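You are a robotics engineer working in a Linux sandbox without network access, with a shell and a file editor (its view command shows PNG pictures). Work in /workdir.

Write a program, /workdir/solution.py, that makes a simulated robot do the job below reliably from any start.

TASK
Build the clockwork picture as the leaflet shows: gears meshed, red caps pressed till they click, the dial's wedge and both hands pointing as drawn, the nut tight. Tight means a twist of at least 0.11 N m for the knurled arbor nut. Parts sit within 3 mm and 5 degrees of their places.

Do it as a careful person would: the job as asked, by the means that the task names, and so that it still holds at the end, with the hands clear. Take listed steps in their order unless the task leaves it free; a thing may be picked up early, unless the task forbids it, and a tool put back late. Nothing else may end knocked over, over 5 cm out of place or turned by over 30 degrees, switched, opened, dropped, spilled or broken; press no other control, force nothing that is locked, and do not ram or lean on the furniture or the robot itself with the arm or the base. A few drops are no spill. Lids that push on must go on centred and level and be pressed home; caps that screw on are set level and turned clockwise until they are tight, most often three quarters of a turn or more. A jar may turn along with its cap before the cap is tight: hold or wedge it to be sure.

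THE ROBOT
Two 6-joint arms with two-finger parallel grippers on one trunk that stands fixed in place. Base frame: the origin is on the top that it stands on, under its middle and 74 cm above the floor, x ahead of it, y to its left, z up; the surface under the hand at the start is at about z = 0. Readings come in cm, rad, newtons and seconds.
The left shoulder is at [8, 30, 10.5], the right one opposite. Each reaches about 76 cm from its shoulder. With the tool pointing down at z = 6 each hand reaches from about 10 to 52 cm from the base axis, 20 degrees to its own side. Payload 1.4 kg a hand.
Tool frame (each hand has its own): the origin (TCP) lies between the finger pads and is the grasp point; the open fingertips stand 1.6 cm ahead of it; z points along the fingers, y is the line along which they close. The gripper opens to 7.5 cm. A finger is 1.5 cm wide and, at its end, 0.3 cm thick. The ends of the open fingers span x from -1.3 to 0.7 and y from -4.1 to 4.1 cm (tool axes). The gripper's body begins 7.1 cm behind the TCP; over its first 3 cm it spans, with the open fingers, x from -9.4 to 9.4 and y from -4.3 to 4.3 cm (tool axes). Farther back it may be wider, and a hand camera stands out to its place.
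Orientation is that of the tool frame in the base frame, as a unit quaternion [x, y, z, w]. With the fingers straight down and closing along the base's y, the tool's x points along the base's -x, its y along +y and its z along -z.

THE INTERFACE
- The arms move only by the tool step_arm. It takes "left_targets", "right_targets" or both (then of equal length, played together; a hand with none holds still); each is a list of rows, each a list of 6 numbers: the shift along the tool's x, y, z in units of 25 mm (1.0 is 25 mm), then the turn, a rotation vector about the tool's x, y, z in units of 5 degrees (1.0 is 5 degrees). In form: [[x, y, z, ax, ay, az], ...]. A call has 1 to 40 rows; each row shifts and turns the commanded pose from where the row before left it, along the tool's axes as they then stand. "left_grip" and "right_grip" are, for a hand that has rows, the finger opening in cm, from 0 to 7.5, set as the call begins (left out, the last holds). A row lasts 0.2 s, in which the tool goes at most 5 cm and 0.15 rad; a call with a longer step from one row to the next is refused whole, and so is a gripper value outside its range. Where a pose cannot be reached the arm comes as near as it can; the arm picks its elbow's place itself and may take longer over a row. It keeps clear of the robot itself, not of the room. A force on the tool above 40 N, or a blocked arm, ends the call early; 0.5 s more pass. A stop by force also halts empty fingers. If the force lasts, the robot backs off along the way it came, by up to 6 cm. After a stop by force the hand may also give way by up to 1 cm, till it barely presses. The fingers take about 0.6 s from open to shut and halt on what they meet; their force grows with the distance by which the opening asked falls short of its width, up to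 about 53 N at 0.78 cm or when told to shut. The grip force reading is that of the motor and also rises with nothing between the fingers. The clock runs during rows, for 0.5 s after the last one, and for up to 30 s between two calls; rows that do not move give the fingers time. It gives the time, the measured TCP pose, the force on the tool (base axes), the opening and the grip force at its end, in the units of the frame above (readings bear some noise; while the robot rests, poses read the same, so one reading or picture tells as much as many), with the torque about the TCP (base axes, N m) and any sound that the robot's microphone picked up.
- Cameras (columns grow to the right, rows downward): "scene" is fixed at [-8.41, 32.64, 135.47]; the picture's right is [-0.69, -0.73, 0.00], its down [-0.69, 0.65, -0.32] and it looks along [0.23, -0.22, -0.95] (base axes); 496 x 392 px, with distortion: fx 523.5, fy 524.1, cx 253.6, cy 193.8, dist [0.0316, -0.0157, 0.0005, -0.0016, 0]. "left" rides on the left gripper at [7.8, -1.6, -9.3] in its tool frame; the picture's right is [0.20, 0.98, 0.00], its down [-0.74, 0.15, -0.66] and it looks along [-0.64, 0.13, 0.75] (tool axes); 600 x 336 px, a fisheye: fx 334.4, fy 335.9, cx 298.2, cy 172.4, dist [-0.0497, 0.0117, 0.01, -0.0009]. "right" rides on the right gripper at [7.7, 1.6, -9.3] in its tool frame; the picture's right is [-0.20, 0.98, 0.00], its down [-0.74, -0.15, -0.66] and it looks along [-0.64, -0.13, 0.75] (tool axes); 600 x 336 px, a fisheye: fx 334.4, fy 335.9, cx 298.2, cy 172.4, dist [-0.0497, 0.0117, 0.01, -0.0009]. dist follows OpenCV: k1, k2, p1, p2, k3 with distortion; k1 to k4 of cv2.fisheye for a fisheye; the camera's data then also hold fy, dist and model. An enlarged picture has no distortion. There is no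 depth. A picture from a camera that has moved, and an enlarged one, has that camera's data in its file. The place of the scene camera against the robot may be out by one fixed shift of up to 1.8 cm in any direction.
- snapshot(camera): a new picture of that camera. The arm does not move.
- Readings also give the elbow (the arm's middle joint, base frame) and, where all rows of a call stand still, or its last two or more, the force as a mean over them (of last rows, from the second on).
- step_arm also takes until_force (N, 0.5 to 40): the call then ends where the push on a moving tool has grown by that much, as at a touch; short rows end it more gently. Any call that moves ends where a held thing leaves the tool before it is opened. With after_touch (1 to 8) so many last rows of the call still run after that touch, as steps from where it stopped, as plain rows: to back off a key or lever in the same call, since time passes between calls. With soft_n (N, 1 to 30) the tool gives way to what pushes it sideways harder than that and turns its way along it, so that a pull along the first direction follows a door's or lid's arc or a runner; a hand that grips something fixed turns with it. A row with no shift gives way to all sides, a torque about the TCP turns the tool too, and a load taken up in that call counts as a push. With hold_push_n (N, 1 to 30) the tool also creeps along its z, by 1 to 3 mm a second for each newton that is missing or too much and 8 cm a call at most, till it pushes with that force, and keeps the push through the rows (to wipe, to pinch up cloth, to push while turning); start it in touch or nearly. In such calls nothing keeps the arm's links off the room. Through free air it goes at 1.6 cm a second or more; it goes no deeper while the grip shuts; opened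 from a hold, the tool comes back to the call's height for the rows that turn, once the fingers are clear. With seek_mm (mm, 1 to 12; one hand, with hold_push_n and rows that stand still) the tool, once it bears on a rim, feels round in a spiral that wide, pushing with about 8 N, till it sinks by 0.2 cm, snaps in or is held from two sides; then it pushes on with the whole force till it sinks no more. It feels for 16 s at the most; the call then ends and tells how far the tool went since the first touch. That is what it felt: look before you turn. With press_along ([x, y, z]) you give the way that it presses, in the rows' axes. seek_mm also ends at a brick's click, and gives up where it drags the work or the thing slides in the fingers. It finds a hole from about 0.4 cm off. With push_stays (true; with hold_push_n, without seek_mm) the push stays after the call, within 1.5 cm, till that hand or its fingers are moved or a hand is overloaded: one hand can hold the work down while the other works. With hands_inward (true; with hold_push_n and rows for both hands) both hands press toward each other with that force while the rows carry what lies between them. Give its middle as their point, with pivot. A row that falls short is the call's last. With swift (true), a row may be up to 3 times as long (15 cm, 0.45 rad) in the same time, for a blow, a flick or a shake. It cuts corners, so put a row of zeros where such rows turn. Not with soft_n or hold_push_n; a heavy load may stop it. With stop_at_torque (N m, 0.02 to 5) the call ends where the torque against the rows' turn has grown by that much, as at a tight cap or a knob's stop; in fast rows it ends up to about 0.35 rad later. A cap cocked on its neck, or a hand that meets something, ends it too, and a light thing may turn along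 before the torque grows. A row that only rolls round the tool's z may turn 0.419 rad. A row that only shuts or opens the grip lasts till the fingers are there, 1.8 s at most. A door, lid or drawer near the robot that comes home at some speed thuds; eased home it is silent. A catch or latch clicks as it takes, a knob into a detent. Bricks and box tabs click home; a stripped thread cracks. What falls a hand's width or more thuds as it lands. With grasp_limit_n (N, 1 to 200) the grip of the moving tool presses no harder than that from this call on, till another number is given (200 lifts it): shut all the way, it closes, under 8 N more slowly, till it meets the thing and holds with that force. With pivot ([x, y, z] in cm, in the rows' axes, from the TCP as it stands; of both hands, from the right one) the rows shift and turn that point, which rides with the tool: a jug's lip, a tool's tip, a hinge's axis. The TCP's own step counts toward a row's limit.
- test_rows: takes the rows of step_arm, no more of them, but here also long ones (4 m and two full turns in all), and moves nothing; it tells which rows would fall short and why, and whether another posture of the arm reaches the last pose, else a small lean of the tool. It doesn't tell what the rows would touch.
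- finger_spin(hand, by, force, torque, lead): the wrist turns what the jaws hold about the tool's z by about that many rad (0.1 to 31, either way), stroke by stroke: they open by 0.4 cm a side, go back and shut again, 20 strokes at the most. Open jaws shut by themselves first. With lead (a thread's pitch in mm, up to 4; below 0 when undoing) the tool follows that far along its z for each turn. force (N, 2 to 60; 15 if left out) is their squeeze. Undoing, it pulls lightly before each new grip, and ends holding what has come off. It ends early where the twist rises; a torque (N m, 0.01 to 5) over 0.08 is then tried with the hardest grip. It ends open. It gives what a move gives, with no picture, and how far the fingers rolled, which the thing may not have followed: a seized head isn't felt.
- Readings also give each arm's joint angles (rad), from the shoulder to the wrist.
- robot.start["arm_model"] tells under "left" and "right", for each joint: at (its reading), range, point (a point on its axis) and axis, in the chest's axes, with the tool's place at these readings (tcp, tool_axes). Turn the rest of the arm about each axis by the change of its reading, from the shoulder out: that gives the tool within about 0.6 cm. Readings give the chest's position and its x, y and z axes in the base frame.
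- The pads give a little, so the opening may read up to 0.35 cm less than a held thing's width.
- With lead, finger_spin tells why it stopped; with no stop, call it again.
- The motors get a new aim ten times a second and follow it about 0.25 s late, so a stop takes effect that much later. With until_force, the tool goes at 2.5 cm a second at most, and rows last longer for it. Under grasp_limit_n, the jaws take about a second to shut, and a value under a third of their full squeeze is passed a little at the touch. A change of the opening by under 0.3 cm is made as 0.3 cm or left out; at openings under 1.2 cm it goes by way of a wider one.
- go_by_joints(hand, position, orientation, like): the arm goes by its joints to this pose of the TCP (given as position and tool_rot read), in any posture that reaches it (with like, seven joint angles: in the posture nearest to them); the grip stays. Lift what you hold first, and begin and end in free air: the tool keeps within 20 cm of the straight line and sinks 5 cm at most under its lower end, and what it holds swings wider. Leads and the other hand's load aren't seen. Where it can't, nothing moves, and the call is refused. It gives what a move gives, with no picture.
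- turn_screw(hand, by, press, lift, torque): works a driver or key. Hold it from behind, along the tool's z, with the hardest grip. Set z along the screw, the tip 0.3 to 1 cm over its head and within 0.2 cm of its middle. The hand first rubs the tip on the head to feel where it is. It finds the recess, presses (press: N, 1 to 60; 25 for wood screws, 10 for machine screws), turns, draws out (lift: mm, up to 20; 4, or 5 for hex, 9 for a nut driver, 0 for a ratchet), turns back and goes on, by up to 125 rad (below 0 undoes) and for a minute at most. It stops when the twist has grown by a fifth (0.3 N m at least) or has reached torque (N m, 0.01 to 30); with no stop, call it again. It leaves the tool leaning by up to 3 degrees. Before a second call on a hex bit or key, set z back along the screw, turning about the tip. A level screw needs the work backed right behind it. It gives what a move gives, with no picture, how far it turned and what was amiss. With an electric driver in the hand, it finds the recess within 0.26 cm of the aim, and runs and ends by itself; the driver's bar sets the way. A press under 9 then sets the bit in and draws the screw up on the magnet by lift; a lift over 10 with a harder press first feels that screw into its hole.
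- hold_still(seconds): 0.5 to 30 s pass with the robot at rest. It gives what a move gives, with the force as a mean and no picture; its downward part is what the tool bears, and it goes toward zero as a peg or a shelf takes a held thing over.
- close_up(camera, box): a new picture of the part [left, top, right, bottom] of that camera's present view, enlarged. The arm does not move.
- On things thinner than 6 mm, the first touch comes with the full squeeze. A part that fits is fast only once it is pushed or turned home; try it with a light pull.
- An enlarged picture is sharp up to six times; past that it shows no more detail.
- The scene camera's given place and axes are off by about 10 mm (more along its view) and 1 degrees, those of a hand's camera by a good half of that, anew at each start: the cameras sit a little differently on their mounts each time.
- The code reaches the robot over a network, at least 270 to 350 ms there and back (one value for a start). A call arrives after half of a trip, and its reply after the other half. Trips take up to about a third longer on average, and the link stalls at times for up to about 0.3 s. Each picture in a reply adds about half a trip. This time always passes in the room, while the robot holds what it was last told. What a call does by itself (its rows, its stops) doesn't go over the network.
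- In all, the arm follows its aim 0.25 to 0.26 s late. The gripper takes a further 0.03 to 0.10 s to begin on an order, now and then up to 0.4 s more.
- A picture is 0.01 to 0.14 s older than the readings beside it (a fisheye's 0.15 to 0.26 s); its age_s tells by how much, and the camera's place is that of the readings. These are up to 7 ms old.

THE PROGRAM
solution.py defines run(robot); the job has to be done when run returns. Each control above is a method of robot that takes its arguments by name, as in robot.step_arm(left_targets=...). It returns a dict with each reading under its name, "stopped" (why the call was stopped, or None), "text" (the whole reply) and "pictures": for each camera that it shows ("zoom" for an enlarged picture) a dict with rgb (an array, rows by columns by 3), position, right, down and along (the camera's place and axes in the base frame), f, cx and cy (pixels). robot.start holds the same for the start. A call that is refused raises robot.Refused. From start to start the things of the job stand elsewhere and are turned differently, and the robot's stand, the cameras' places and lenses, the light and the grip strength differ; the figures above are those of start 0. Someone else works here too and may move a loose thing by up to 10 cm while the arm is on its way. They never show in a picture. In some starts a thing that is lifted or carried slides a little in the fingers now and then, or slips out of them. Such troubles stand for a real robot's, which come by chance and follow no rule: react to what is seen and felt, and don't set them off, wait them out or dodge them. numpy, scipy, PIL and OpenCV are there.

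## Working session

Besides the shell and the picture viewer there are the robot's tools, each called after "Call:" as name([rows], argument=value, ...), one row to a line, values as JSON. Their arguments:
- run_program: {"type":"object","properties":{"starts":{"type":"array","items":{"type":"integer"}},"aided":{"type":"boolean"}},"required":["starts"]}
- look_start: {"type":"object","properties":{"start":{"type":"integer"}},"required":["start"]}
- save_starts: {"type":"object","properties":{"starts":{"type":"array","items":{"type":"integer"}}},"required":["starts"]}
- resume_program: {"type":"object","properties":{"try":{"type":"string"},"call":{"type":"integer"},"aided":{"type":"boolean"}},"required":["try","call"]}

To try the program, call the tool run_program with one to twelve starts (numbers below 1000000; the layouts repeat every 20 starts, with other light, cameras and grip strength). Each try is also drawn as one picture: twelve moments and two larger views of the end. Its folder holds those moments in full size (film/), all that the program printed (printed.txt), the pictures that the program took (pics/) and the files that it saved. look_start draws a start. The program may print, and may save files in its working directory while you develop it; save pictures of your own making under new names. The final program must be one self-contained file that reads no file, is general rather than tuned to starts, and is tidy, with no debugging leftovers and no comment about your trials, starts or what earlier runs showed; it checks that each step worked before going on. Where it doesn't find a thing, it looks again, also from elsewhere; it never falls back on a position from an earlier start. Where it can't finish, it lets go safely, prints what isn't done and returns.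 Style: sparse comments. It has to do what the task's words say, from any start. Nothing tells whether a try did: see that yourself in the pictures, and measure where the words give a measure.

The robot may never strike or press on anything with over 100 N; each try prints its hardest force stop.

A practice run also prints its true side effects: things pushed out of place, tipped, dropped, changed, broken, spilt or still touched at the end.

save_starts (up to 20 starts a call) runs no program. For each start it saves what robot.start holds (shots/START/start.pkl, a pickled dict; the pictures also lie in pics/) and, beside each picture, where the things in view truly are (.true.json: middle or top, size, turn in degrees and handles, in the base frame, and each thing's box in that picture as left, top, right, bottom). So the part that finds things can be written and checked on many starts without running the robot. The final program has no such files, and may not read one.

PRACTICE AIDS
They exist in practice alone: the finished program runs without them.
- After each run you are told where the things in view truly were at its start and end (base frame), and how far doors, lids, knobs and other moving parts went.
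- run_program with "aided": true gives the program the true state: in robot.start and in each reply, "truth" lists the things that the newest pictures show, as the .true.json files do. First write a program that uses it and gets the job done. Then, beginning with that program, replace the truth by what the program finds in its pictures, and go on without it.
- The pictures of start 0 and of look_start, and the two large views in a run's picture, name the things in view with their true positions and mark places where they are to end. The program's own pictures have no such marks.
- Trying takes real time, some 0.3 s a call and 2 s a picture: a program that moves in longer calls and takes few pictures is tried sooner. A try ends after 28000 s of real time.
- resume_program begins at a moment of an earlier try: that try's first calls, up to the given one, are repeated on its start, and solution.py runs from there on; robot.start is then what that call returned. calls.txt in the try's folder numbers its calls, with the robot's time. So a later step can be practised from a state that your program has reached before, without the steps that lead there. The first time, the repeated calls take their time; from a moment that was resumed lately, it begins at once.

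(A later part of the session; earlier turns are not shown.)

View /workdir/v/a.png

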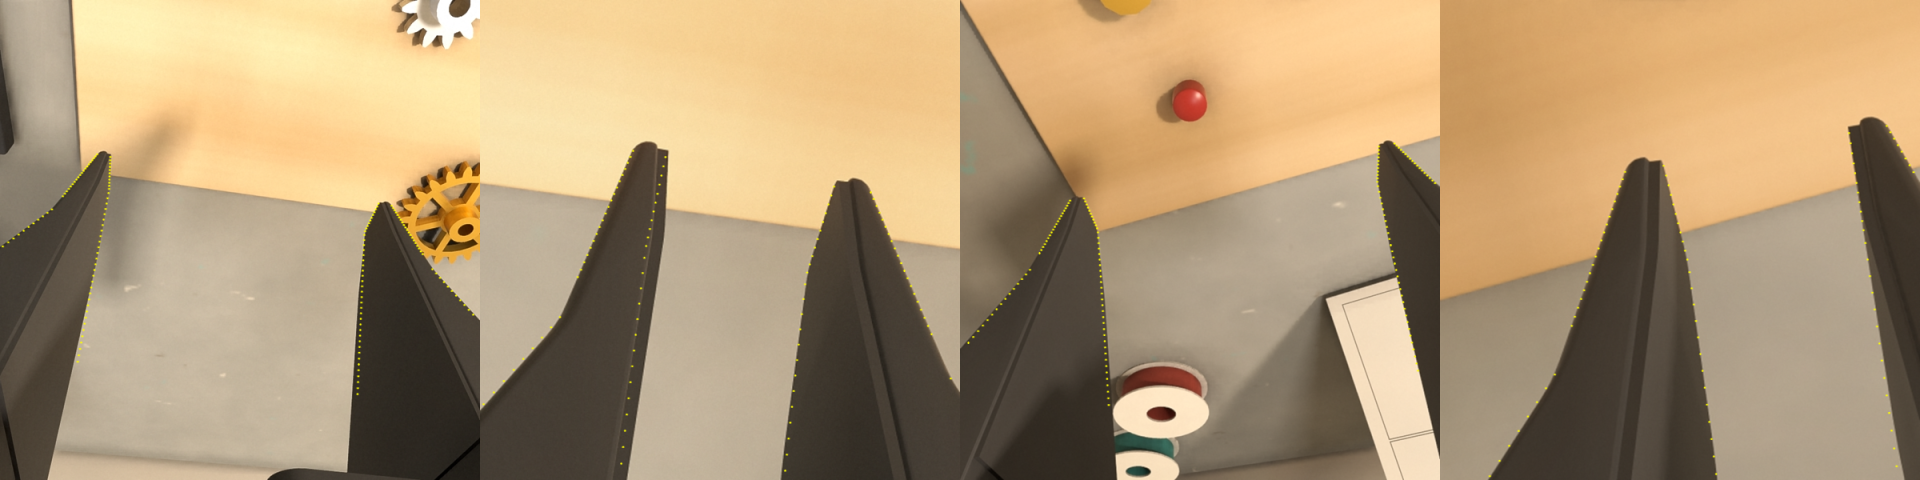

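```bash
cd /workdir && ls -la . src v | head -120 && cat src/geo.py && cat src/fit.py
```

```text
.:
total 96
drwxr-xr-x  9 agent agent 4096 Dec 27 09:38 .
drwxr-xr-x 22 root  root  4096 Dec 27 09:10 ..
-rw-r--r--  1 agent agent 1580 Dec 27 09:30 Ts.pkl
drwxr-xr-x  2 agent agent 4096 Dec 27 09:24 __pycache__
-rw-r--r--  1 agent agent 2613 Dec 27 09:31 calib.py
-rw-r--r--  1 agent agent 3379 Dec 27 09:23 dev0.py
-rw-r--r--  1 agent agent  790 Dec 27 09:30 dv.py
-rw-r--r--  1 agent agent 1727 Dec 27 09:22 kin.py
-rw-r--r--  1 agent agent  162 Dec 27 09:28 lg.py
-rw-r--r--  1 agent agent  570 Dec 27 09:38 m_f2.py
-rw-r--r--  1 agent agent 1004 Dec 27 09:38 m_f3.py
-rw-r--r--  1 agent agent 4109 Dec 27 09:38 m_fing.py
-rw-r--r--  1 agent agent 3414 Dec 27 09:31 m_slate.py
-rw-r--r--  1 agent agent  574 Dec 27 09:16 mont.py
drwxr-xr-x  2 agent agent 4096 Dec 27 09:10 pics
drwxr-xr-x 13 agent agent 4096 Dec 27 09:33 runs
drwxr-xr-x 22 agent agent 4096 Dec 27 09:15 shots
-rw-r--r--  1 agent agent 2455 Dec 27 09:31 slate.pkl
-rw-r--r--  1 agent agent 1711 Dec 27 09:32 solution.py
drwxr-xr-x  2 agent agent 4096 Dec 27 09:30 src
drwxr-xr-x  3 agent agent 4096 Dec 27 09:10 start0
-rw-r--r--  1 agent agent  279 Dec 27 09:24 truth.py
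drwxr-xr-x  2 agent agent 4096 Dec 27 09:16 v

src:
total 24
drwxr-xr-x 2 agent agent  4096 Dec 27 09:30 .
drwxr-xr-x 9 agent agent  4096 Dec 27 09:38 ..
-rw-r--r-- 1 agent agent 10817 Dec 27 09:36 fit.py
-rw-r--r-- 1 agent agent  1413 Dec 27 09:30 geo.py

v:
total 3084
drwxr-xr-x 2 agent agent    4096 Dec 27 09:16 .
drwxr-xr-x 9 agent agent    4096 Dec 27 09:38 ..
-rw-r--r-- 1 agent agent  933282 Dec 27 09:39 a.png
-rw-r--r-- 1 agent agent 2215619 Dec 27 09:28 b.png
import numpy as np
import cv2

UP = np.array([0.0, 0.0, 1.0])
norm = np.linalg.norm


def unit(v):
    return v / (norm(v, axis=-1, keepdims=True) + 1e-12)


def wrap(a, period=2 * np.pi):
    return (a + period / 2) % period - period / 2


def rot(v):
    return cv2.Rodrigues(np.asarray(v, float))[0]


def rotvec(R):
    return cv2.Rodrigues(R)[0].ravel()


def rot_z(a):
    return rot([0, 0, a])


def angle(a, b):
    return np.arctan2(norm(np.cross(a, b)), a @ b)


def turn_onto(a, b):
    axis = np.cross(a, b)
    if norm(axis) < 1e-9:
        axis = np.cross(a, [0.6, 0.8, 0.0])
    return rot(unit(axis) * angle(a, b))


def frame(R=None, p=(0, 0, 0)):
    T = np.eye(4)
    if R is not None:
        T[:3, :3] = R
    T[:3, 3] = p
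    return T


def inv(T):
    return frame(T[:3, :3].T, -T[:3, :3].T @ T[:3, 3])


def apply(T, X):
    return np.asarray(X, float) @ T[:3, :3].T + T[:3, 3]


def shifted(T, d):
    return frame(T[:3, :3], T[:3, 3] + d)


def turned(T, R, about):
    return frame(R @ T[:3, :3], about + R @ (T[:3, 3] - about))


def gap(A, B):
    return norm(A[:3, 3] - B[:3, 3]), norm(rotvec(A[:3, :3].T @ B[:3, :3]))


def heading(v):
    return np.arctan2(v[1], v[0])


def ring(r, n, phase=0.0):
    a = phase + np.arange(n) * 2 * np.pi / n
    return r * np.c_[np.cos(a), np.sin(a)]


def box(w, h, at=(0, 0)):
    return np.array([[-w, -h], [w, -h], [w, h], [-w, h]]) / 2 + at
from geo import *


class Shape:
    """Edges of a rigid thing in its own frame, and a height map that says what hides them."""

    def __init__(self):
        self.rows = []
        self.barrels = []
        self.heights = None

    def outline(self, poly, z, face=1, step=0.12, colour=(0, 0, 0), wall=True, trim=0.0):
        """Edge of a level face. The polygon runs anticlockwise round the material."""
        for a, b in zip(poly, np.roll(poly, -1, axis=0)):
            length = norm(b - a)
            t = (b - a) / length
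            n = max(1, round((length - 2 * trim) / step))
            side = [t[1], -t[0], 0] if wall else [0, 0, face]
            for s in trim + (np.arange(n) + 0.5) / n * (length - 2 * trim):
                self.rows.append([*(a + s * t), z, *t, 0, 0, 0, face, *side, *colour])

    def circle(self, r, z, at=(0, 0), face=1, hole=False, step=0.12, colour=(0, 0, 0), slope=0.0):
        way = -1 if hole else 1
        for d in ring(1, max(12, round(2 * np.pi * r / step))):
            top = unit(np.array([slope * d[0], slope * d[1], face]))
            self.rows.append([*(at + r * d), z, -way * d[1], way * d[0], 0, *top, *(way * d), 0, *colour])

    def corners(self, poly, z0, z1, step=0.15):
        for before, a, after in zip(np.roll(poly, 1, axis=0), poly, np.roll(poly, -1, axis=0)):
            s, t = unit(a - before), unit(after - a)
            for z in np.arange(z0 + step, z1 - step / 2, step):
                self.rows.append([*a, z, 0, 0, 1, s[1], -s[0], 0, t[1], -t[0], 0, 0, 0, 0])

    def line(self, a, b, step=0.12):
        a, b = np.array(a, float), np.array(b, float)
        n = max(1, round(norm(b - a) / step))
        for s in (np.arange(n) + 0.5) / n:
            self.rows.append([*(a + s * (b - a)), *unit(b - a), 1, 0, 0, 0, 0, -1, 0, 0, 0])

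    def solid(self, layers, radius):
        self.span, self.cell = radius + 0.2, 0.02
        n = int(2 * self.span / self.cell)
        self.heights = np.full((n, n), -9, np.float32)
        for poly, z in layers:
            cv2.fillPoly(self.heights, [np.round((poly + self.span) / self.cell * 16).astype(np.int32)], z, shift=4)
        self.heights = cv2.erode(self.heights, np.ones((5, 5), np.uint8))
        self.top = max(z for _, z in layers)

    def done(self):
        self.rows = np.array(self.rows, float)
        return self

    def hides(self, X, eye):
        if self.heights is None or eye[2] < self.top:
            return np.zeros(len(X), bool)
        ray = (eye - X) / np.maximum(eye[2] - X[:, 2:], 1e-3)
        rise = np.maximum(self.top - X[:, 2:], 0) * np.linspace(0.05, 1, 14)
        Q = X[:, None] + ray[:, None] * rise[..., None]
        ij = np.clip(((Q[..., :2] + self.span) / self.cell + 0.5).astype(int), 0, len(self.heights) - 1)
        return (self.heights[ij[..., 1], ij[..., 0]] > Q[..., 2] + 0.02).any(axis=1)

    def visible(self, T):
        """Points, tangents and colour steps of the edges that a camera sees, with T the thing in its frame."""
        eye = inv(T)[:3, 3]
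        e = self.rows
        to_eye = unit(eye - e[:, :3])
        e = e[np.maximum((e[:, 6:9] * to_eye).sum(1), (e[:, 9:12] * to_eye).sum(1)) > 0.08]
        X, D, C = [e[:, :3]], [e[:, 3:6]], [e[:, 12:]]
        for at, r, z0, z1 in self.barrels:
            d = eye[:2] - at
            if norm(d) > 3 * r:
                z = np.arange(z0 + 0.1, z1 - 0.05, 0.1)
                for way in (-1, 1):
                    a = heading(d) + way * np.arccos(r / norm(d))
                    X.append(np.c_[np.tile(at + r * np.array([np.cos(a), np.sin(a)]), (len(z), 1)), z])
                    D.append(np.tile(way * UP, (len(z), 1)))
                    C.append(np.zeros((len(z), 3)))
        X, D, C = np.vstack(X), np.vstack(D), np.vstack(C)
        keep = ~self.hides(X, eye)
        return X[keep], D[keep], C[keep]


class View:
    """An enlarged picture, which is a plain pinhole image."""

    def __init__(self, picture):
        self.rgb = picture["rgb"]
        self.f = picture["f"]
        self.c = np.array([picture["cx"], picture["cy"]]) - 0.5
        self.size = np.array(self.rgb.shape[1::-1])
        raw = self.rgb.astype(np.float32)
        self.fine = cv2.GaussianBlur(raw, (0, 0), 0.8)
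        self.coarse = cv2.GaussianBlur(raw, (0, 0), 1.6)
        self.grain = max(0.25, 1.5 * float(np.median(np.abs(np.diff(self.fine[::3], axis=1)))))

    def project(self, X):
        return X[..., :2] / np.maximum(X[..., 2:], 0.3) * self.f + self.c

    def ray(self, uv):
        xy = (np.asarray(uv, float) - self.c) / self.f
        return np.concatenate([xy, np.ones_like(xy[..., :1])], axis=-1)

    def inside(self, uv, margin=3):
        return ((uv > margin) & (uv < self.size - 1 - margin)).all(axis=-1)

    def sample(self, uv, image=None):
        flat = uv.reshape(len(uv), -1, 2).astype(np.float32)
        got = cv2.remap(self.fine if image is None else image, flat, None, cv2.INTER_LINEAR,
                        borderMode=cv2.BORDER_REPLICATE)
        return got.reshape(uv.shape[:-1] + got.shape[2:])

    def edges(self, uv, n, reach, colour):
        """The three strongest edges across each model edge: their offsets in pixels and their weights."""
        stride = 1.0 if reach <= 9 else 2.0
        s = np.arange(-int(reach / stride) - 2, int(reach / stride) + 3) * stride
        along = np.c_[-n[:, 1], n[:, 0]][:, None, None] * (np.array([-1.5, 0, 1.5]) * stride)[:, None]
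        strip = self.sample((uv[:, None] + s[:, None] * n[:, None])[:, :, None] + along,
                            self.fine if stride == 1 else self.coarse)
        profile = strip.mean(axis=2)
        g = (profile[:, 2:] - profile[:, :-2]) / 2
        sideways = norm(strip[:, 1:-1, 2] - strip[:, 1:-1, 0], axis=2) / 3
        size = norm(g, axis=2)
        strength = np.where(colour.any(axis=1)[:, None], -(g * colour[:, None]).sum(2), size)
        a, b, c = strength[:, :-2], strength[:, 1:-1], strength[:, 2:]
        peak = (b > a) & (b >= c) & (b > 1.5 * self.grain) & (sideways[:, 1:-1] < 0.7 * size[:, 1:-1])
        where = s[2:-2] + stride * 0.5 * (a - c) / np.minimum(a - 2 * b + c, -1e-6)
        floor = 3 * self.grain + 0.012 * profile[:, 2:-2].sum(2) / 3
        weight = np.where(peak, b * b / (b * b + floor * floor), 0)
        best = np.argsort(-np.where(peak, b, 0), axis=1)[:, :3]
        return np.take_along_axis(where, best, 1), np.take_along_axis(weight, best, 1)


class Fit:
    def __init__(self, T, score=0.0, count=0, info=None):
        self.T, self.score, self.count, self.info = T, score, count, info


def model_edges(view, shape, T, hidden, limit):
    X, D, C = shape.visible(T)
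    P = apply(T, X)
    uv = view.project(P)
    keep = view.inside(uv) & (P[:, 2] > 2)
    if hidden is not None:
        keep[keep] = ~hidden(P[keep])
    keep = np.flatnonzero(keep)
    if len(keep) > limit:
        keep = keep[np.linspace(0, len(keep) - 1, limit).astype(int)]
    X, P, uv = X[keep], P[keep], uv[keep]
    t = unit(view.project(P + 0.01 * D[keep] @ T[:3, :3].T) - uv)
    return X, uv, np.c_[-t[:, 1], t[:, 0]], C[keep]


def fit(views, shape, T, reaches=(12, 6, 3, 2), hidden=None, prior=None, limit=500):
    """Refines the pose T of a shape in the camera frame by drawing its edges onto those of the pictures.

    prior is (pose, 6 x 6 stiffness) over shifts and turns along the camera's axes.
    """
    result = Fit(T)
    for reach in reaches:
        parts = []
        for view in views:
            X, uv, n, colour = model_edges(view, shape, T, hidden, limit)
            if len(X) > 5:
                offsets, weights = view.edges(uv, n, max(reach, 3), colour)
                parts.append((X, n, ((uv - view.c) * n).sum(1)[:, None] + offsets, weights, np.full(len(X), view.f)))
        if not parts:
            return Fit(T)
        X, n, seen, weights, f = (np.concatenate(a) for a in zip(*parts))
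        rows = np.arange(len(X))
        for sigma in reach * np.array([0.7, 0.5, 0.35, 0.3]):
            P = apply(T, X)
            xy = P[:, :2] / P[:, 2:]
            miss = seen - (f * (xy * n).sum(1))[:, None]
            pull = weights / (1 + (miss / sigma) ** 2) ** 2
            pick = pull.argmax(axis=1)
            w, r = pull[rows, pick] / max(1.0, sigma) ** 2, miss[rows, pick]
            grad = np.c_[n, -(xy * n).sum(1)] * (f / P[:, 2])[:, None]
            J = np.c_[grad, np.cross(P - T[:3, 3], grad)]
            info = J.T @ (J * w[:, None])
            H, g = info + np.diag([3.0, 3, 3, 10, 10, 10]), J.T @ (w * r)
            if prior is not None:
                off = np.r_[prior[0][:3, 3] - T[:3, 3], rotvec(prior[0][:3, :3] @ T[:3, :3].T)]
                H, g = H + prior[1], g + prior[1] @ off
            d = np.linalg.solve(H, g)
            T = frame(rot(d[3:]) @ T[:3, :3], T[:3, 3] + d[:3])
        match = (weights * np.exp(-0.5 * (miss / max(0.9, 0.3 * reach)) ** 2)).max(axis=1)
        result = Fit(T, match.mean(), match.sum(), info)
    return result


class EdgeMap:
    """How strongly each place of a picture looks like an edge of each of 12 directions."""

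    def __init__(self, view, shrink):
        self.view, self.shrink = view, shrink
        small = cv2.resize(view.fine, None, fx=1 / shrink, fy=1 / shrink, interpolation=cv2.INTER_AREA)
        gx, gy = (cv2.Sobel(small, cv2.CV_32F, a, 1 - a, scale=0.125) for a in (1, 0))
        xx, yy, xy = (gx * gx).sum(2), (gy * gy).sum(2), (gx * gy).sum(2)
        total = xx + yy + (2 + 2 * view.grain + 0.035 * small.mean(2)) ** 2
        maps = []
        for a in np.arange(12) * 2 * np.pi / 12:
            m = np.maximum(((xx - yy) * np.float32(np.cos(a)) + 2 * xy * np.float32(np.sin(a))) / total, 0)
            maps.append(cv2.GaussianBlur(m * m, (0, 0), 0.7))
        self.maps = np.array(maps)

    def search(self, shape, T, radius, hidden=None):
        """Slides a posed shape across the picture by up to radius (cm); gives the best score and pose."""
        X, uv, n, _ = model_edges(self.view, shape, T, hidden, 160)
        if len(X) < 12:
            return Fit(T)
        depth = apply(T, X)[:, 2].mean()
        reach = max(1, int(radius * self.view.f / depth / self.shrink))
        at = np.round((uv + 0.5) / self.shrink - 0.5).astype(int)
        k = np.round(np.arctan2(n[:, 1], n[:, 0]) / np.pi * 12).astype(int) % 12
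        steps = np.arange(-reach, reach + 1)
        rows = np.clip(at[:, 1:] + steps, 0, self.maps.shape[1] - 1)
        cols = np.clip(at[:, :1] + steps, 0, self.maps.shape[2] - 1)
        score = self.maps[k[:, None, None], rows[:, :, None], cols[:, None, :]].mean(axis=0)
        i, j = np.unravel_index(score.argmax(), score.shape)
        d = np.array([steps[j], steps[i], 0]) * self.shrink * depth / self.view.f
        return Fit(shifted(T, d), score[i, j], len(X))
```

```bash
cd /workdir && cat dev0.py kin.py dv.py calib.py lg.py truth.py mont.py m_slate.py m_fing.py
```

```text
import numpy as np, cv2, os, sys, time, pickle
from scipy.spatial.transform import Rotation as Rot
def rows(p0,R0,p1,R1,step=3.0,rot=0.12,n=None):
    rv=Rot.from_matrix(R0.T@R1).as_rotvec()
    n=n or max(1,int(np.ceil(max(np.linalg.norm(p1-p0)/step,np.linalg.norm(rv)/rot))))
    out=[];R=R0
    for i in range(n):
        out.append(list(R.T@(p1-p0)/n/2.5)+list(rv/n/np.radians(5)))
        R=R@Rot.from_rotvec(rv/n).as_matrix()
    return [[float(v) for v in r] for r in out]
def pose(r,h): return np.array(r[h+'_position']),Rot.from_quat(r[h+'_tool_rot']).as_matrix()
D=np.diag([-1.,1,-1])
def Rz(a): return Rot.from_euler('z',a,degrees=True).as_matrix()
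def Ry(a): return Rot.from_euler('y',a,degrees=True).as_matrix()
def Rx(a): return Rot.from_euler('x',a,degrees=True).as_matrix()
def proj(p,X):
    d=np.atleast_2d(X)-p['position']; x=d@p['right']; y=d@p['down']; z=d@p['along']
    if p.get('model')=='fisheye':
        r=np.hypot(x,y); t=np.arctan2(r,z); k=p['dist']; td=t*(1+k[0]*t**2+k[1]*t**4+k[2]*t**6+k[3]*t**8)
        return np.c_[p['f']*td*x/r+p['cx'],p['fy']*td*y/r+p['cy']]
    return np.c_[p['f']*x/z+p['cx'],p['f']*y/z+p['cy']]
class Dev:
    def __init__(s,robot):
        s.robot=robot; s.r=robot.start; s.cmd={h:pose(s.r,h) for h in('left','right')}; s.log=[]; s.t0=time.time()
    def go(s,h,p,R,grip=None,**kw):
        p=np.array(p,float)
        a={h+'_targets':rows(*s.cmd[h],p,R,**{k:kw.pop(k) for k in('step','rot','n') if k in kw})+[[0]*6]}
        if grip is not None: a[h+'_grip']=grip
        s.r=s.robot.step_arm(**a,**kw); s.cmd[h]=(p,R)
        q,Q=pose(s.r,h)
        print(h,'go',p,'err',(q-p).round(2),np.degrees(Rot.from_matrix(Q@R.T).as_rotvec()).round(2),s.r[h+'_contact_force'],s.r['stopped'],s.r[h+'_opening'],s.r['time'],round(time.time()-s.t0,1))
        return s.r
    def snap(s,h,tag=''):
        r=s.robot.snapshot(camera=h); p=r['pictures'][h]; s.log.append((tag,h,None,{k:v for k,v in s.r.items() if k!='pictures'},p,r.get('truth'))); s.last=p; return p
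    def zoom(s,h,box,tag=''):
        r=s.robot.close_up(camera=h,box=[float(b) for b in box]); p=r['pictures']['zoom']; s.log.append((tag,h,box,{k:v for k,v in s.r.items() if k!='pictures'},p,r.get('truth')))
        print('zoom',box,p['f'],p['cx'],p['cy'],p['rgb'].shape,p['along'],r['text'],round(time.time()-s.t0,1)); return p
    def zat(s,h,X,k,tag=''):
        u=proj(s.last,np.array(X,float))[0]; w=300/k; hh=168/k
        u=np.clip(u,[w,hh],[600-w,336-hh])
        return s.zoom(h,[u[0]-w,u[1]-hh,u[0]+w,u[1]+hh],tag)
    def save(s): pickle.dump(s.log,open('log.pkl','wb'))
from kin import *
class Dev2(Dev):
    def __init__(s,robot):
        Dev.__init__(s,robot); s.K={h:Kin(robot.start,h) for h in('left','right')}
    def go(s,h,p,R,grip=None,**kw):
        s.cmd[h]=pose(s.r,h)
        m=s.K[h].margin(s.K[h].ik(np.array(p,float),R))
        if m<0.01: print('UNREACH',p,m)
        return Dev.go(s,h,p,R,grip,**kw)
    def ori(s,h,p,roll=0,tilt=0):
        b=s.K[h].base; return Rz(np.degrees(np.arctan2(p[1]-b[1],p[0]-b[0]))+roll)@Ry(-tilt)@D
    def cam(s,h):
        st=s.robot.start; p0,R0=pose(st,h); c=dict(st['pictures'][h]); p,R=pose(s.r,h); Q=R@R0.T
        c['position']=p+Q@(c['position']-p0)
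        for k in('right','down','along'): c[k]=Q@c[k]
        return c
    def zq(s,h,X,k,tag=''):
        s.last=s.cam(h); return s.zat(h,X,k,tag)
import numpy as np
from scipy.spatial.transform import Rotation as Rot
def rotv(v):
    a=np.linalg.norm(v)
    if a<1e-12: return np.eye(3)
    k=np.array([[0,-v[2],v[1]],[v[2],0,-v[0]],[-v[1],v[0],0]])/a
    return np.eye(3)+np.sin(a)*k+(1-np.cos(a))*k@k
def logr(R): return Rot.from_matrix(R).as_rotvec()
class Kin:
    def __init__(s,start,h):
        m=start['arm_model'][h]; idx=[0,1,3,4,5,6]; c=np.array(start['chest position'])
        s.at=np.array(m['at'])[idx]; s.lim=np.array(m['range'])[idx]; s.pt=np.array(m['point'])[idx]+c
        s.ax=np.array(m['axis'])[idx]; s.ax/=np.linalg.norm(s.ax,axis=1)[:,None]
        s.tcp=np.array(m['tcp'])+c; s.R=Rot.from_matrix(np.array(m['tool_axes']).T).as_matrix(); s.base=s.pt[0,:2]
    def fk(s,q,jac=False):
        R=np.eye(3);t=np.zeros(3);P=[];A=[]
        for i in range(6):
            P.append(R@s.pt[i]+t);A.append(R@s.ax[i])
            Q=rotv(s.ax[i]*(q[i]-s.at[i])); t=t+R@(s.pt[i]-Q@s.pt[i]); R=R@Q
        p=R@s.tcp+t
        if jac:
            A=np.array(A);P=np.array(P)
            return p,R@s.R,np.vstack([np.cross(A,p-P).T,A.T]),P
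        return p,R@s.R
    def ik(s,p,R,q=None):
        if q is None:
            q=s.at.copy(); az=np.arctan2(p[1]-s.base[1],p[0]-s.base[0]); q[0]+=az*s.ax[0,2]
            yaw=np.arctan2(-R[0,1],R[1,1]); q[5]+=((yaw-az+np.pi)%(2*np.pi)-np.pi)*np.sign(s.ax[5,2])
        q=q.copy()
        for it in range(40):
            a,B,J,_=s.fk(q,True); e=np.r_[p-a,20*logr(R@B.T)]; J[3:]*=20
            if e@e<1e-4: return q
            d=np.linalg.solve(J.T@J+0.3*np.eye(6),J.T@e); q+=d*min(1,0.4/np.abs(d).max())
        return None
    def margin(s,q): return -9 if q is None else np.minimum(q-s.lim[:,0],s.lim[:,1]-q).min()
import sys; sys.path.insert(0,'/workdir/src')
from lg import *
from fit import *
def draw(view,shape,T,hidden=None,im=None,col=(0,255,255),k=1):
    if im is None: im=cv2.resize(view.rgb[...,::-1],None,fx=k,fy=k,interpolation=cv2.INTER_CUBIC)
    X,uv,n,C=model_edges(view,shape,T,hidden,5000)
    for u in uv: cv2.circle(im,tuple(np.round(((u+.5)*k-.5)*16).astype(int)),10,col,-1,cv2.LINE_AA,4)
    return im
def camT(p): return frame(np.linalg.svd(np.c_[p['right'],p['down'],p['along']])[0]@np.linalg.svd(np.c_[p['right'],p['down'],p['along']])[2],p['position'])
def ortho(view,T,x0,x1,y0,y1,res,z=0):
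    xs=np.arange(x0,x1,res)+res/2; ys=np.arange(y1,y0,-res)-res/2
    G=np.stack(np.broadcast_arrays(xs[None],ys[:,None],z),-1)
    return view.sample(view.project(apply(T,G)),view.rgb)
from dv import *
def bundle(build,par,free,groups,iters=(4,3,2,2,2),extra=None,verbose=True,hidden=None):
    """groups: list of [views,T]; extra: names 'du','dv','df' for camera conventions"""
    par=dict(par); ex=dict(du=0.,dv=0.,df=0.)
    en=list(extra or [])
    for reach in iters:
        S=build(par); dS=[]
        for k in free:
            q=dict(par); q[k]+=1e-5; S2=build(q)
            if S2.rows.shape!=S.rows.shape:
                q[k]-=2e-5; S2=build(q); dS.append(-(S2.rows[:,:3]-S.rows[:,:3])/1e-5)
            else: dS.append((S2.rows[:,:3]-S.rows[:,:3])/1e-5)
        dS=np.array(dS)
        idx={tuple(r):i for i,r in enumerate(S.rows[:,:3].round(7))}
        nF=len(free)+len(en); N=nF+6*len(groups); Js=[];ms=[];ws=[]
        for gi,g in enumerate(groups):
            T=g[1]
            for v in g[0]:
                if not hasattr(v,'c0'): v.c0,v.f0=v.c.copy(),v.f
                v.c=v.c0+[ex['du'],ex['dv']]; v.f=v.f0*(1+ex['df'])
                X,uv,n,C=model_edges(v,S,T,g[2] if len(g)>2 else None,100000)
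                ii=np.array([idx.get(tuple(x),-1) for x in X.round(7)]); k=ii>=0
                X,uv,n,C,ii=X[k],uv[k],n[k],C[k],ii[k]
                if len(X)<3: continue
                off,w=v.edges(uv,n,max(reach,3),C)
                P=apply(T,X); xy=P[:,:2]/P[:,2:]
                grad=np.c_[n,-(xy*n).sum(1)]*(v.f/P[:,2])[:,None]
                J=np.zeros((len(X),N)); J[:,nF+6*gi:nF+6*gi+6]=np.c_[grad,np.cross(P-T[:3,3],grad)]
                if len(free): J[:,:len(free)]=np.einsum('nj,knj->nk',grad@T[:3,:3],dS[:,ii])
                for j,e in enumerate(en): J[:,len(free)+j]={'du':n[:,0],'dv':n[:,1],'df':v.f*(xy*n).sum(1)}[e]
                Js.append(J);ms.append(off);ws.append(w)
        J=np.vstack(Js);off=np.vstack(ms);W=np.vstack(ws); d=np.zeros(N); rows=np.arange(len(J))
        for sig in reach*np.array([.7,.5,.4,.3,.3]):
            miss=off-(J@d)[:,None]; pull=W/(1+(miss/sig)**2)**2; pk=pull.argmax(1); w=pull[rows,pk]; r=off[rows,pk]
            H=J.T@(J*w[:,None])+np.eye(N)*1.0; d=np.linalg.solve(H,J.T@(w*r))
        for j,k in enumerate(free): par[k]+=d[j]
        for j,k in enumerate(en): ex[k]+=d[len(free)+j]
        for gi,g in enumerate(groups):
            e=d[nF+6*gi:nF+6*gi+6]; g[1]=frame(rot(e[3:])@g[1][:3,:3],g[1][:3,3]+e[:3])
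    rms=np.sqrt((w*miss[rows,pk]**2).sum()/w.sum()); sd=np.sqrt(np.diag(np.linalg.inv(H)))*max(rms,.2)*2
    if verbose:
        print('rms %.3f inl %.2f'%(rms,(w>.3).mean()),' '.join(f'{k}={par[k]:.4f}({sd[j]*1e3:.0f})' for j,k in enumerate(free)),{k:round(ex[k],4) for k in en})
    return par
import pickle,sys,cv2
from mont import mont
def load(r): return pickle.load(open(f'/workdir/runs/{r}/log.pkl','rb'))
def bgr(p): return p['rgb'][...,::-1].copy()
import json,pickle
def things(s):
    T={}
    for c in ['scene','left','right']:
        for t in json.load(open(f'/workdir/shots/{s}/pics/000_{c}.true.json'))['things']:
            k=(t['name'],tuple(t['centre']))
            if k not in T: T[k]=t
    return list(T.values())
import sys, cv2, numpy as np
def mont(ims, cols, out, scale=1.0):
    h=max(i.shape[0] for i in ims); w=max(i.shape[1] for i in ims)
    rows=(len(ims)+cols-1)//cols
    M=np.zeros((rows*h,cols*w,3),np.uint8)
    for k,i in enumerate(ims):
        M[k//cols*h:k//cols*h+i.shape[0],k%cols*w:k%cols*w+i.shape[1]]=i
    if scale!=1: M=cv2.resize(M,None,fx=scale,fy=scale,interpolation=cv2.INTER_AREA if scale<1 else cv2.INTER_CUBIC)
    cv2.imwrite(out,M)
if __name__=='__main__':
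    mont([cv2.imread(f) for f in sys.argv[4:]],int(sys.argv[2]),sys.argv[1],float(sys.argv[3]))
from calib import *
L=load('007_start8'); Ts=pickle.load(open('Ts.pkl','rb'))
GREEN=unit(np.array([-1.,1,0])); LIGHT=unit(np.ones(3))
MOS={'A':[".x.x.xx...xxxxx","x.x.x.xxx..xxx.","xx.xxxxxxxxxxxx","xx.xxxx..xxxxxx",".xxx.xxxxxxxxxx"],
'B':["xx.x.xxx","..xxx...","xx.xxxx."],
'C':["..x.x.xxxx",".xxxxxxxxx","xxxx.xxx..","xxxxxxxxxx","x.xx.xxxx.","xx..xx.xxx","...xxxx.xx"]}
def build(p):
    S=Shape(); S.outline(box(p['W'],p['H']),0,step=.2,colour=GREEN,wall=False,trim=.1)
    for k,rows in MOS.items():
        for j,r in enumerate(rows):
            for i,c in enumerate(r):
                if c=='x': S.outline(box(p['sx'],p['sy'],(p[k+'x']+i*p['px'],p[k+'y']-j*p['py'])),p['mz'],step=.5,colour=LIGHT,wall=False)
    lay=[]
    for i in range(5):
        at=np.array([p[f'x{i}'],p[f'y{i}']])
        S.circle(p['fr'],p['fz'],at,step=.12); S.circle(p['sr'],p['sz'],at); S.circle(p['pr'],p['pz'],at); S.circle(p['tr'],p['tz'],at)
        lay+=[(ring(.4,20)+at,1.6),(ring(.25,20)+at,2.4)]
    at=np.array([p['x5'],p['y5']])
    S.outline(box(p['aw'],p['aw'],at),p['az'],trim=.1); S.circle(p['br'],p['bz'],at)
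    lay+=[(box(.8,.8,at),2.65),(ring(.25,20)+at,3.9)]
    S.solid(lay,14)
    return S.done()
def px(u,v): return u*.02-14,9-v*.02
p=dict(W=26,H=16,sx=.53,sy=.54,px=.703,py=.72,mz=0,fr=.7,fz=.1,sr=.4,sz=1.7,pr=.25,pz=2.4,tr=.15,tz=2.5,aw=.8,az=2.7,br=.25,bz=3.95)
for k,uv in dict(A=(88,87),B=(530,702),C=(971,558)).items(): p[k+'x'],p[k+'y']=px(*uv)
for i,uv in enumerate([(247,511),(459,659),(634,513),(835,440),(976,568)]): p[f'x{i}'],p[f'y{i}']=px(*uv)
p['x5'],p['y5']=9.3,4.9
G=[]
for i,T in Ts.items():
    vs=[View(L[j][4]) for j in range(i,min(i+3,len(L))) if j==i or (L[j][4]['f']>200 and L[j-1][4]['f']<L[j][4]['f'] and (j==i+1 or L[j-1][4]['f']>200))]
    if i==22: T=Ts[25]@inv(inv(camT(L[25][4]))@camT(L[22][4]))@np.eye(4) if 0 else inv(camT(L[22][4]))@camT(L[25][4])@Ts[25]
    S=build(p); F=fit(vs[:2],S,T,(12,6,3,2),limit=2000); print(i,len(vs),round(F.score,2)); G.append([vs,F.T])
free=['W','H','sx','sy','py','Ax','Ay','Bx','By','Cx','Cy','fr','fz']+[f'{a}{i}' for a in 'xy' for i in range(5)]
p['px']=.7
p=bundle(build,p,free,G,(5,4,3,2,2))
pickle.dump((p,[g[1] for g in G]),open('slate.pkl','wb'))
S=build(p)
mont([draw(G[k][0][2],S,G[k][1]) for k in (0,1,4,5,7)],3,'v/a.png')
def tri(obs):
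    A=np.zeros((3,3));b=np.zeros(3)
    for v,T,uv in obs:
        Ti=inv(T); d=unit(Ti[:3,:3]@v.ray(np.array(uv,float))); M=np.eye(3)-np.outer(d,d); A+=M; b+=M@Ti[:3,3]
    return np.linalg.solve(A,b)
a=tri([(G[5][0][2],G[5][1],(175,517)),(G[7][0][2],G[7][1],(299,507))]); b=tri([(G[5][0][2],G[5][1],(182,431)),(G[7][0][2],G[7][1],(296,427))]); print(a,b)
p.update(x5=b[0],y5=b[1],az=b[2],bz=a[2],br=.24)
sc=1.0062
for k in p:
    p[k]/=sc
for g in G: g[1][:3,3]/=sc
p['pz']=2.35;p['tz']=2.45
free+=['x5','y5','az','aw','sr','sz','pr','pz','tr','tz','br','bz','mz','px']; free.remove('W'); p['W']=25.8
p=bundle(build,p,free,G,(5,4,3,2,2),extra=['du','dv','df'])
for g in G:
    for v in g[0]: v.c,v.f=v.c0,v.f0
p=bundle(build,p,free,G,(3,2,2))
pickle.dump((p,[g[1] for g in G]),open('slate.pkl','wb'))
S=build(p)
mont([draw(G[k][0][2],S,G[k][1]) for k in (1,5,7)],3,'v/a.png')
for i,g in zip(Ts,G):
    E=frame(rot_z(-np.pi/2),[34.5,5,1.5])@inv(g[1]); N=camT(L[i][4])
    print(i,(E[:3,3]-N[:3,3]).round(2),np.degrees(rotvec(E[:3,:3]@N[:3,:3].T)).round(2),L[i][3][L[i][1]+'_joint angles'])
from calib import *
from dev0 import pose
L=load('008_start31'); st=pickle.load(open('shots/11/start.pkl','rb'))
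def mount(l):
    p,R=pose(l[3],l[1]); return inv(frame(R,p))@camT(l[4])
def back(l,uv,y):
    M=mount(l); d=M[:3,:3]@View(l[4]).ray(np.array(uv,float)); return (M[:3,3]+d*(y-M[1,3])/d[1]).round(2)
def tri(obs):
    A=np.zeros((3,3));b=np.zeros(3)
    for l,uv,y in obs:
        M=mount(l); d=unit(M[:3,:3]@View(l[4]).ray(np.array(uv,float))); Q=np.eye(3)-np.outer(d,d); A+=Q; b+=Q@(M[:3,3]-[0,y,0])
    return np.linalg.solve(A,b).round(2)
print(mount(L[0]).round(3))
print('A',tri([(L[0],(138,193),-3.75),(L[0],(473,254),3.75),(L[3],(235,187),-.8),(L[3],(444,226),.8)]))
print('B',tri([(L[0],(135,236),-3.75),(L[0],(456,289),3.75),(L[3],(409,349),.8)]))
print('kink',tri([(L[0],(66,261),-3.75),(L[3],(94,408),-.8)]))
def fingers(p,w):
    S=Shape()
    for s in(-1,1):
        y=s*(w/2+p['g'])
        S.line([p['xa'],y,1.6],[p['xb'],y,1.6],.1)
        S.line([p['xb'],y,1.6],[p['xb']+p['sb']*4,y+s*4*p['gy'],-2.4],.155)
        S.line([p['xa']+p['ox'],y+s*p['oy'],1.5],[p['xa']+p['ox']+p['sa']*2,y+s*(p['oy']+2*p['sy']),-.5],.1)
        S.line([p['xa']+p['ox']+p['sa']*2.4,y+s*(p['ky']),-.9],[p['xa']+p['ox']+p['sa']*4.4,y+s*(p['ky']+2*p['ks']),-2.9],.15)
    return S.done()
# joint fit with the openings stacked side by side
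p=dict(g=0.,xa=.55,xb=-.55,sb=-.6,gy=0.,ox=0.05,oy=.30,sa=0.0,sy=.2,ky=.79,ks=.45)
from scipy.optimize import least_squares
sets=[[(0,7.5),(1,4.0),(2,1.61),(3,1.61)],[(6,7.5),(7,4.0),(8,1.61),(9,1.61)]]
V={i:View(L[i][4]) for s in sets for i,_ in s}
Ts=[]
for s in sets:
    i=s[0][0]; S=fingers(p,7.5); best=max((EdgeMap(V[i],4).search(S,shifted(inv(mount(L[i])),[0,0,dz]),1.2) for dz in(-.6,-.3,0,.3,.6)),key=lambda f:f.score)
    F=fit([V[i]],S,best.T,(12,6,4),prior=(inv(mount(L[i])),np.diag([1,1,1,1e5,1e5,1e5]))); print(best.score,F.score,(inv(F.T)-mount(L[i]))[:3,3]); Ts.append(F.T)
PT=[[(0,(138.5,193),-1,.55),(1,(220.5,208),-1,.55),(3,(235,187),-1,.55),(0,(474,253),1,.55),(1,(400.5,240),1,.55),(3,(444.5,226),1,.55),(0,(456,290),1,-.55),(3,(408,347),1,-.55)],
[(6,(155.5,248),-1,.55),(7,(234,233),-1,.55),(9,(277,201),-1,.55),(6,(523.5,182),1,.55),(7,(432.5,196),1,.55),(9,(510,158),1,.55),(6,(172,290),-1,-.55),(9,(309,328),-1,-.55)]]
Wd={i:w for s in sets for i,w in s}
for k in(0,1):
    T0=inv(mount(L[6*k]))
    mk=lambda x: frame(rot(x[3:])@T0[:3,:3],T0[:3,3]+x[:3])
    o=least_squares(lambda x: np.r_[np.concatenate([V[i].project(apply(mk(x),[xx,s*Wd[i]/2,1.6]))-uv for i,uv,s,xx in PT[k]]),x[3:]*60],np.zeros(6)); Ts[k]=mk(o.x); print(o.x.round(3),o.fun.round(1))
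free=['gy','g','xb','sb','oy','sy','ky','ks','sa']
for reach in (10,8,6,6,4,3,3,3):
    obs=[]
    for k,s in enumerate(sets):
        for i,w in s:
            S=fingers(p,w); uv=V[i].project(apply(Ts[k],S.rows[:,:3])); t=unit(V[i].project(apply(Ts[k],S.rows[:,:3]+.01*S.rows[:,3:6]))-uv); n=np.c_[-t[:,1],t[:,0]]
            off,W=V[i].edges(uv,n,reach,np.zeros((len(uv),3))); obs.append((k,i,w,n,(uv*n).sum(1)+off[:,0],W[:,0]*V[i].inside(uv)*(W[:,0]>.8)))
    def res(x):
        q=dict(p); q.update(zip(free,x[12:])); r=[]
        for k,i,w,n,d,W in obs:
            T=frame(rot(x[6*k+3:6*k+6])@Ts[k][:3,:3],Ts[k][:3,3]+x[6*k:6*k+3])
            X=fingers(q,w).rows[:,:3]
            if len(X)!=len(n): return np.full(len(r0),1e3)
            r.append(((V[i].project(apply(T,X))*n).sum(1)-d)*W)
        for k in(0,1): r.append(rotvec(rot(x[6*k+3:6*k+6])@Ts[k][:3,:3]@mount(L[6*k])[:3,:3])*60)
        return np.concatenate(r)
    x0=np.r_[np.zeros(12),[p[k] for k in free]]; r0=res(x0)
    o=least_squares(res,x0,loss='cauchy',f_scale=reach/4); p.update(zip(free,o.x[12:]))
    Ts=[frame(rot(o.x[6*k+3:6*k+6])@Ts[k][:3,:3],Ts[k][:3,3]+o.x[6*k:6*k+3]) for k in(0,1)]
print(np.median(abs(o.fun[o.fun!=0])),{k:round(float(v),3) for k,v in p.items()})
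for k in(0,1): print((inv(Ts[k])-mount(L[6*k]))[:3,3].round(2),np.degrees(rotvec(Ts[k][:3,:3]@mount(L[6*k])[:3,:3])).round(2))
mont([draw(V[i],fingers(p,w),Ts[k]) for k,s in enumerate(sets) for i,w in (s[0],s[3])],4,'v/a.png',.8)
```

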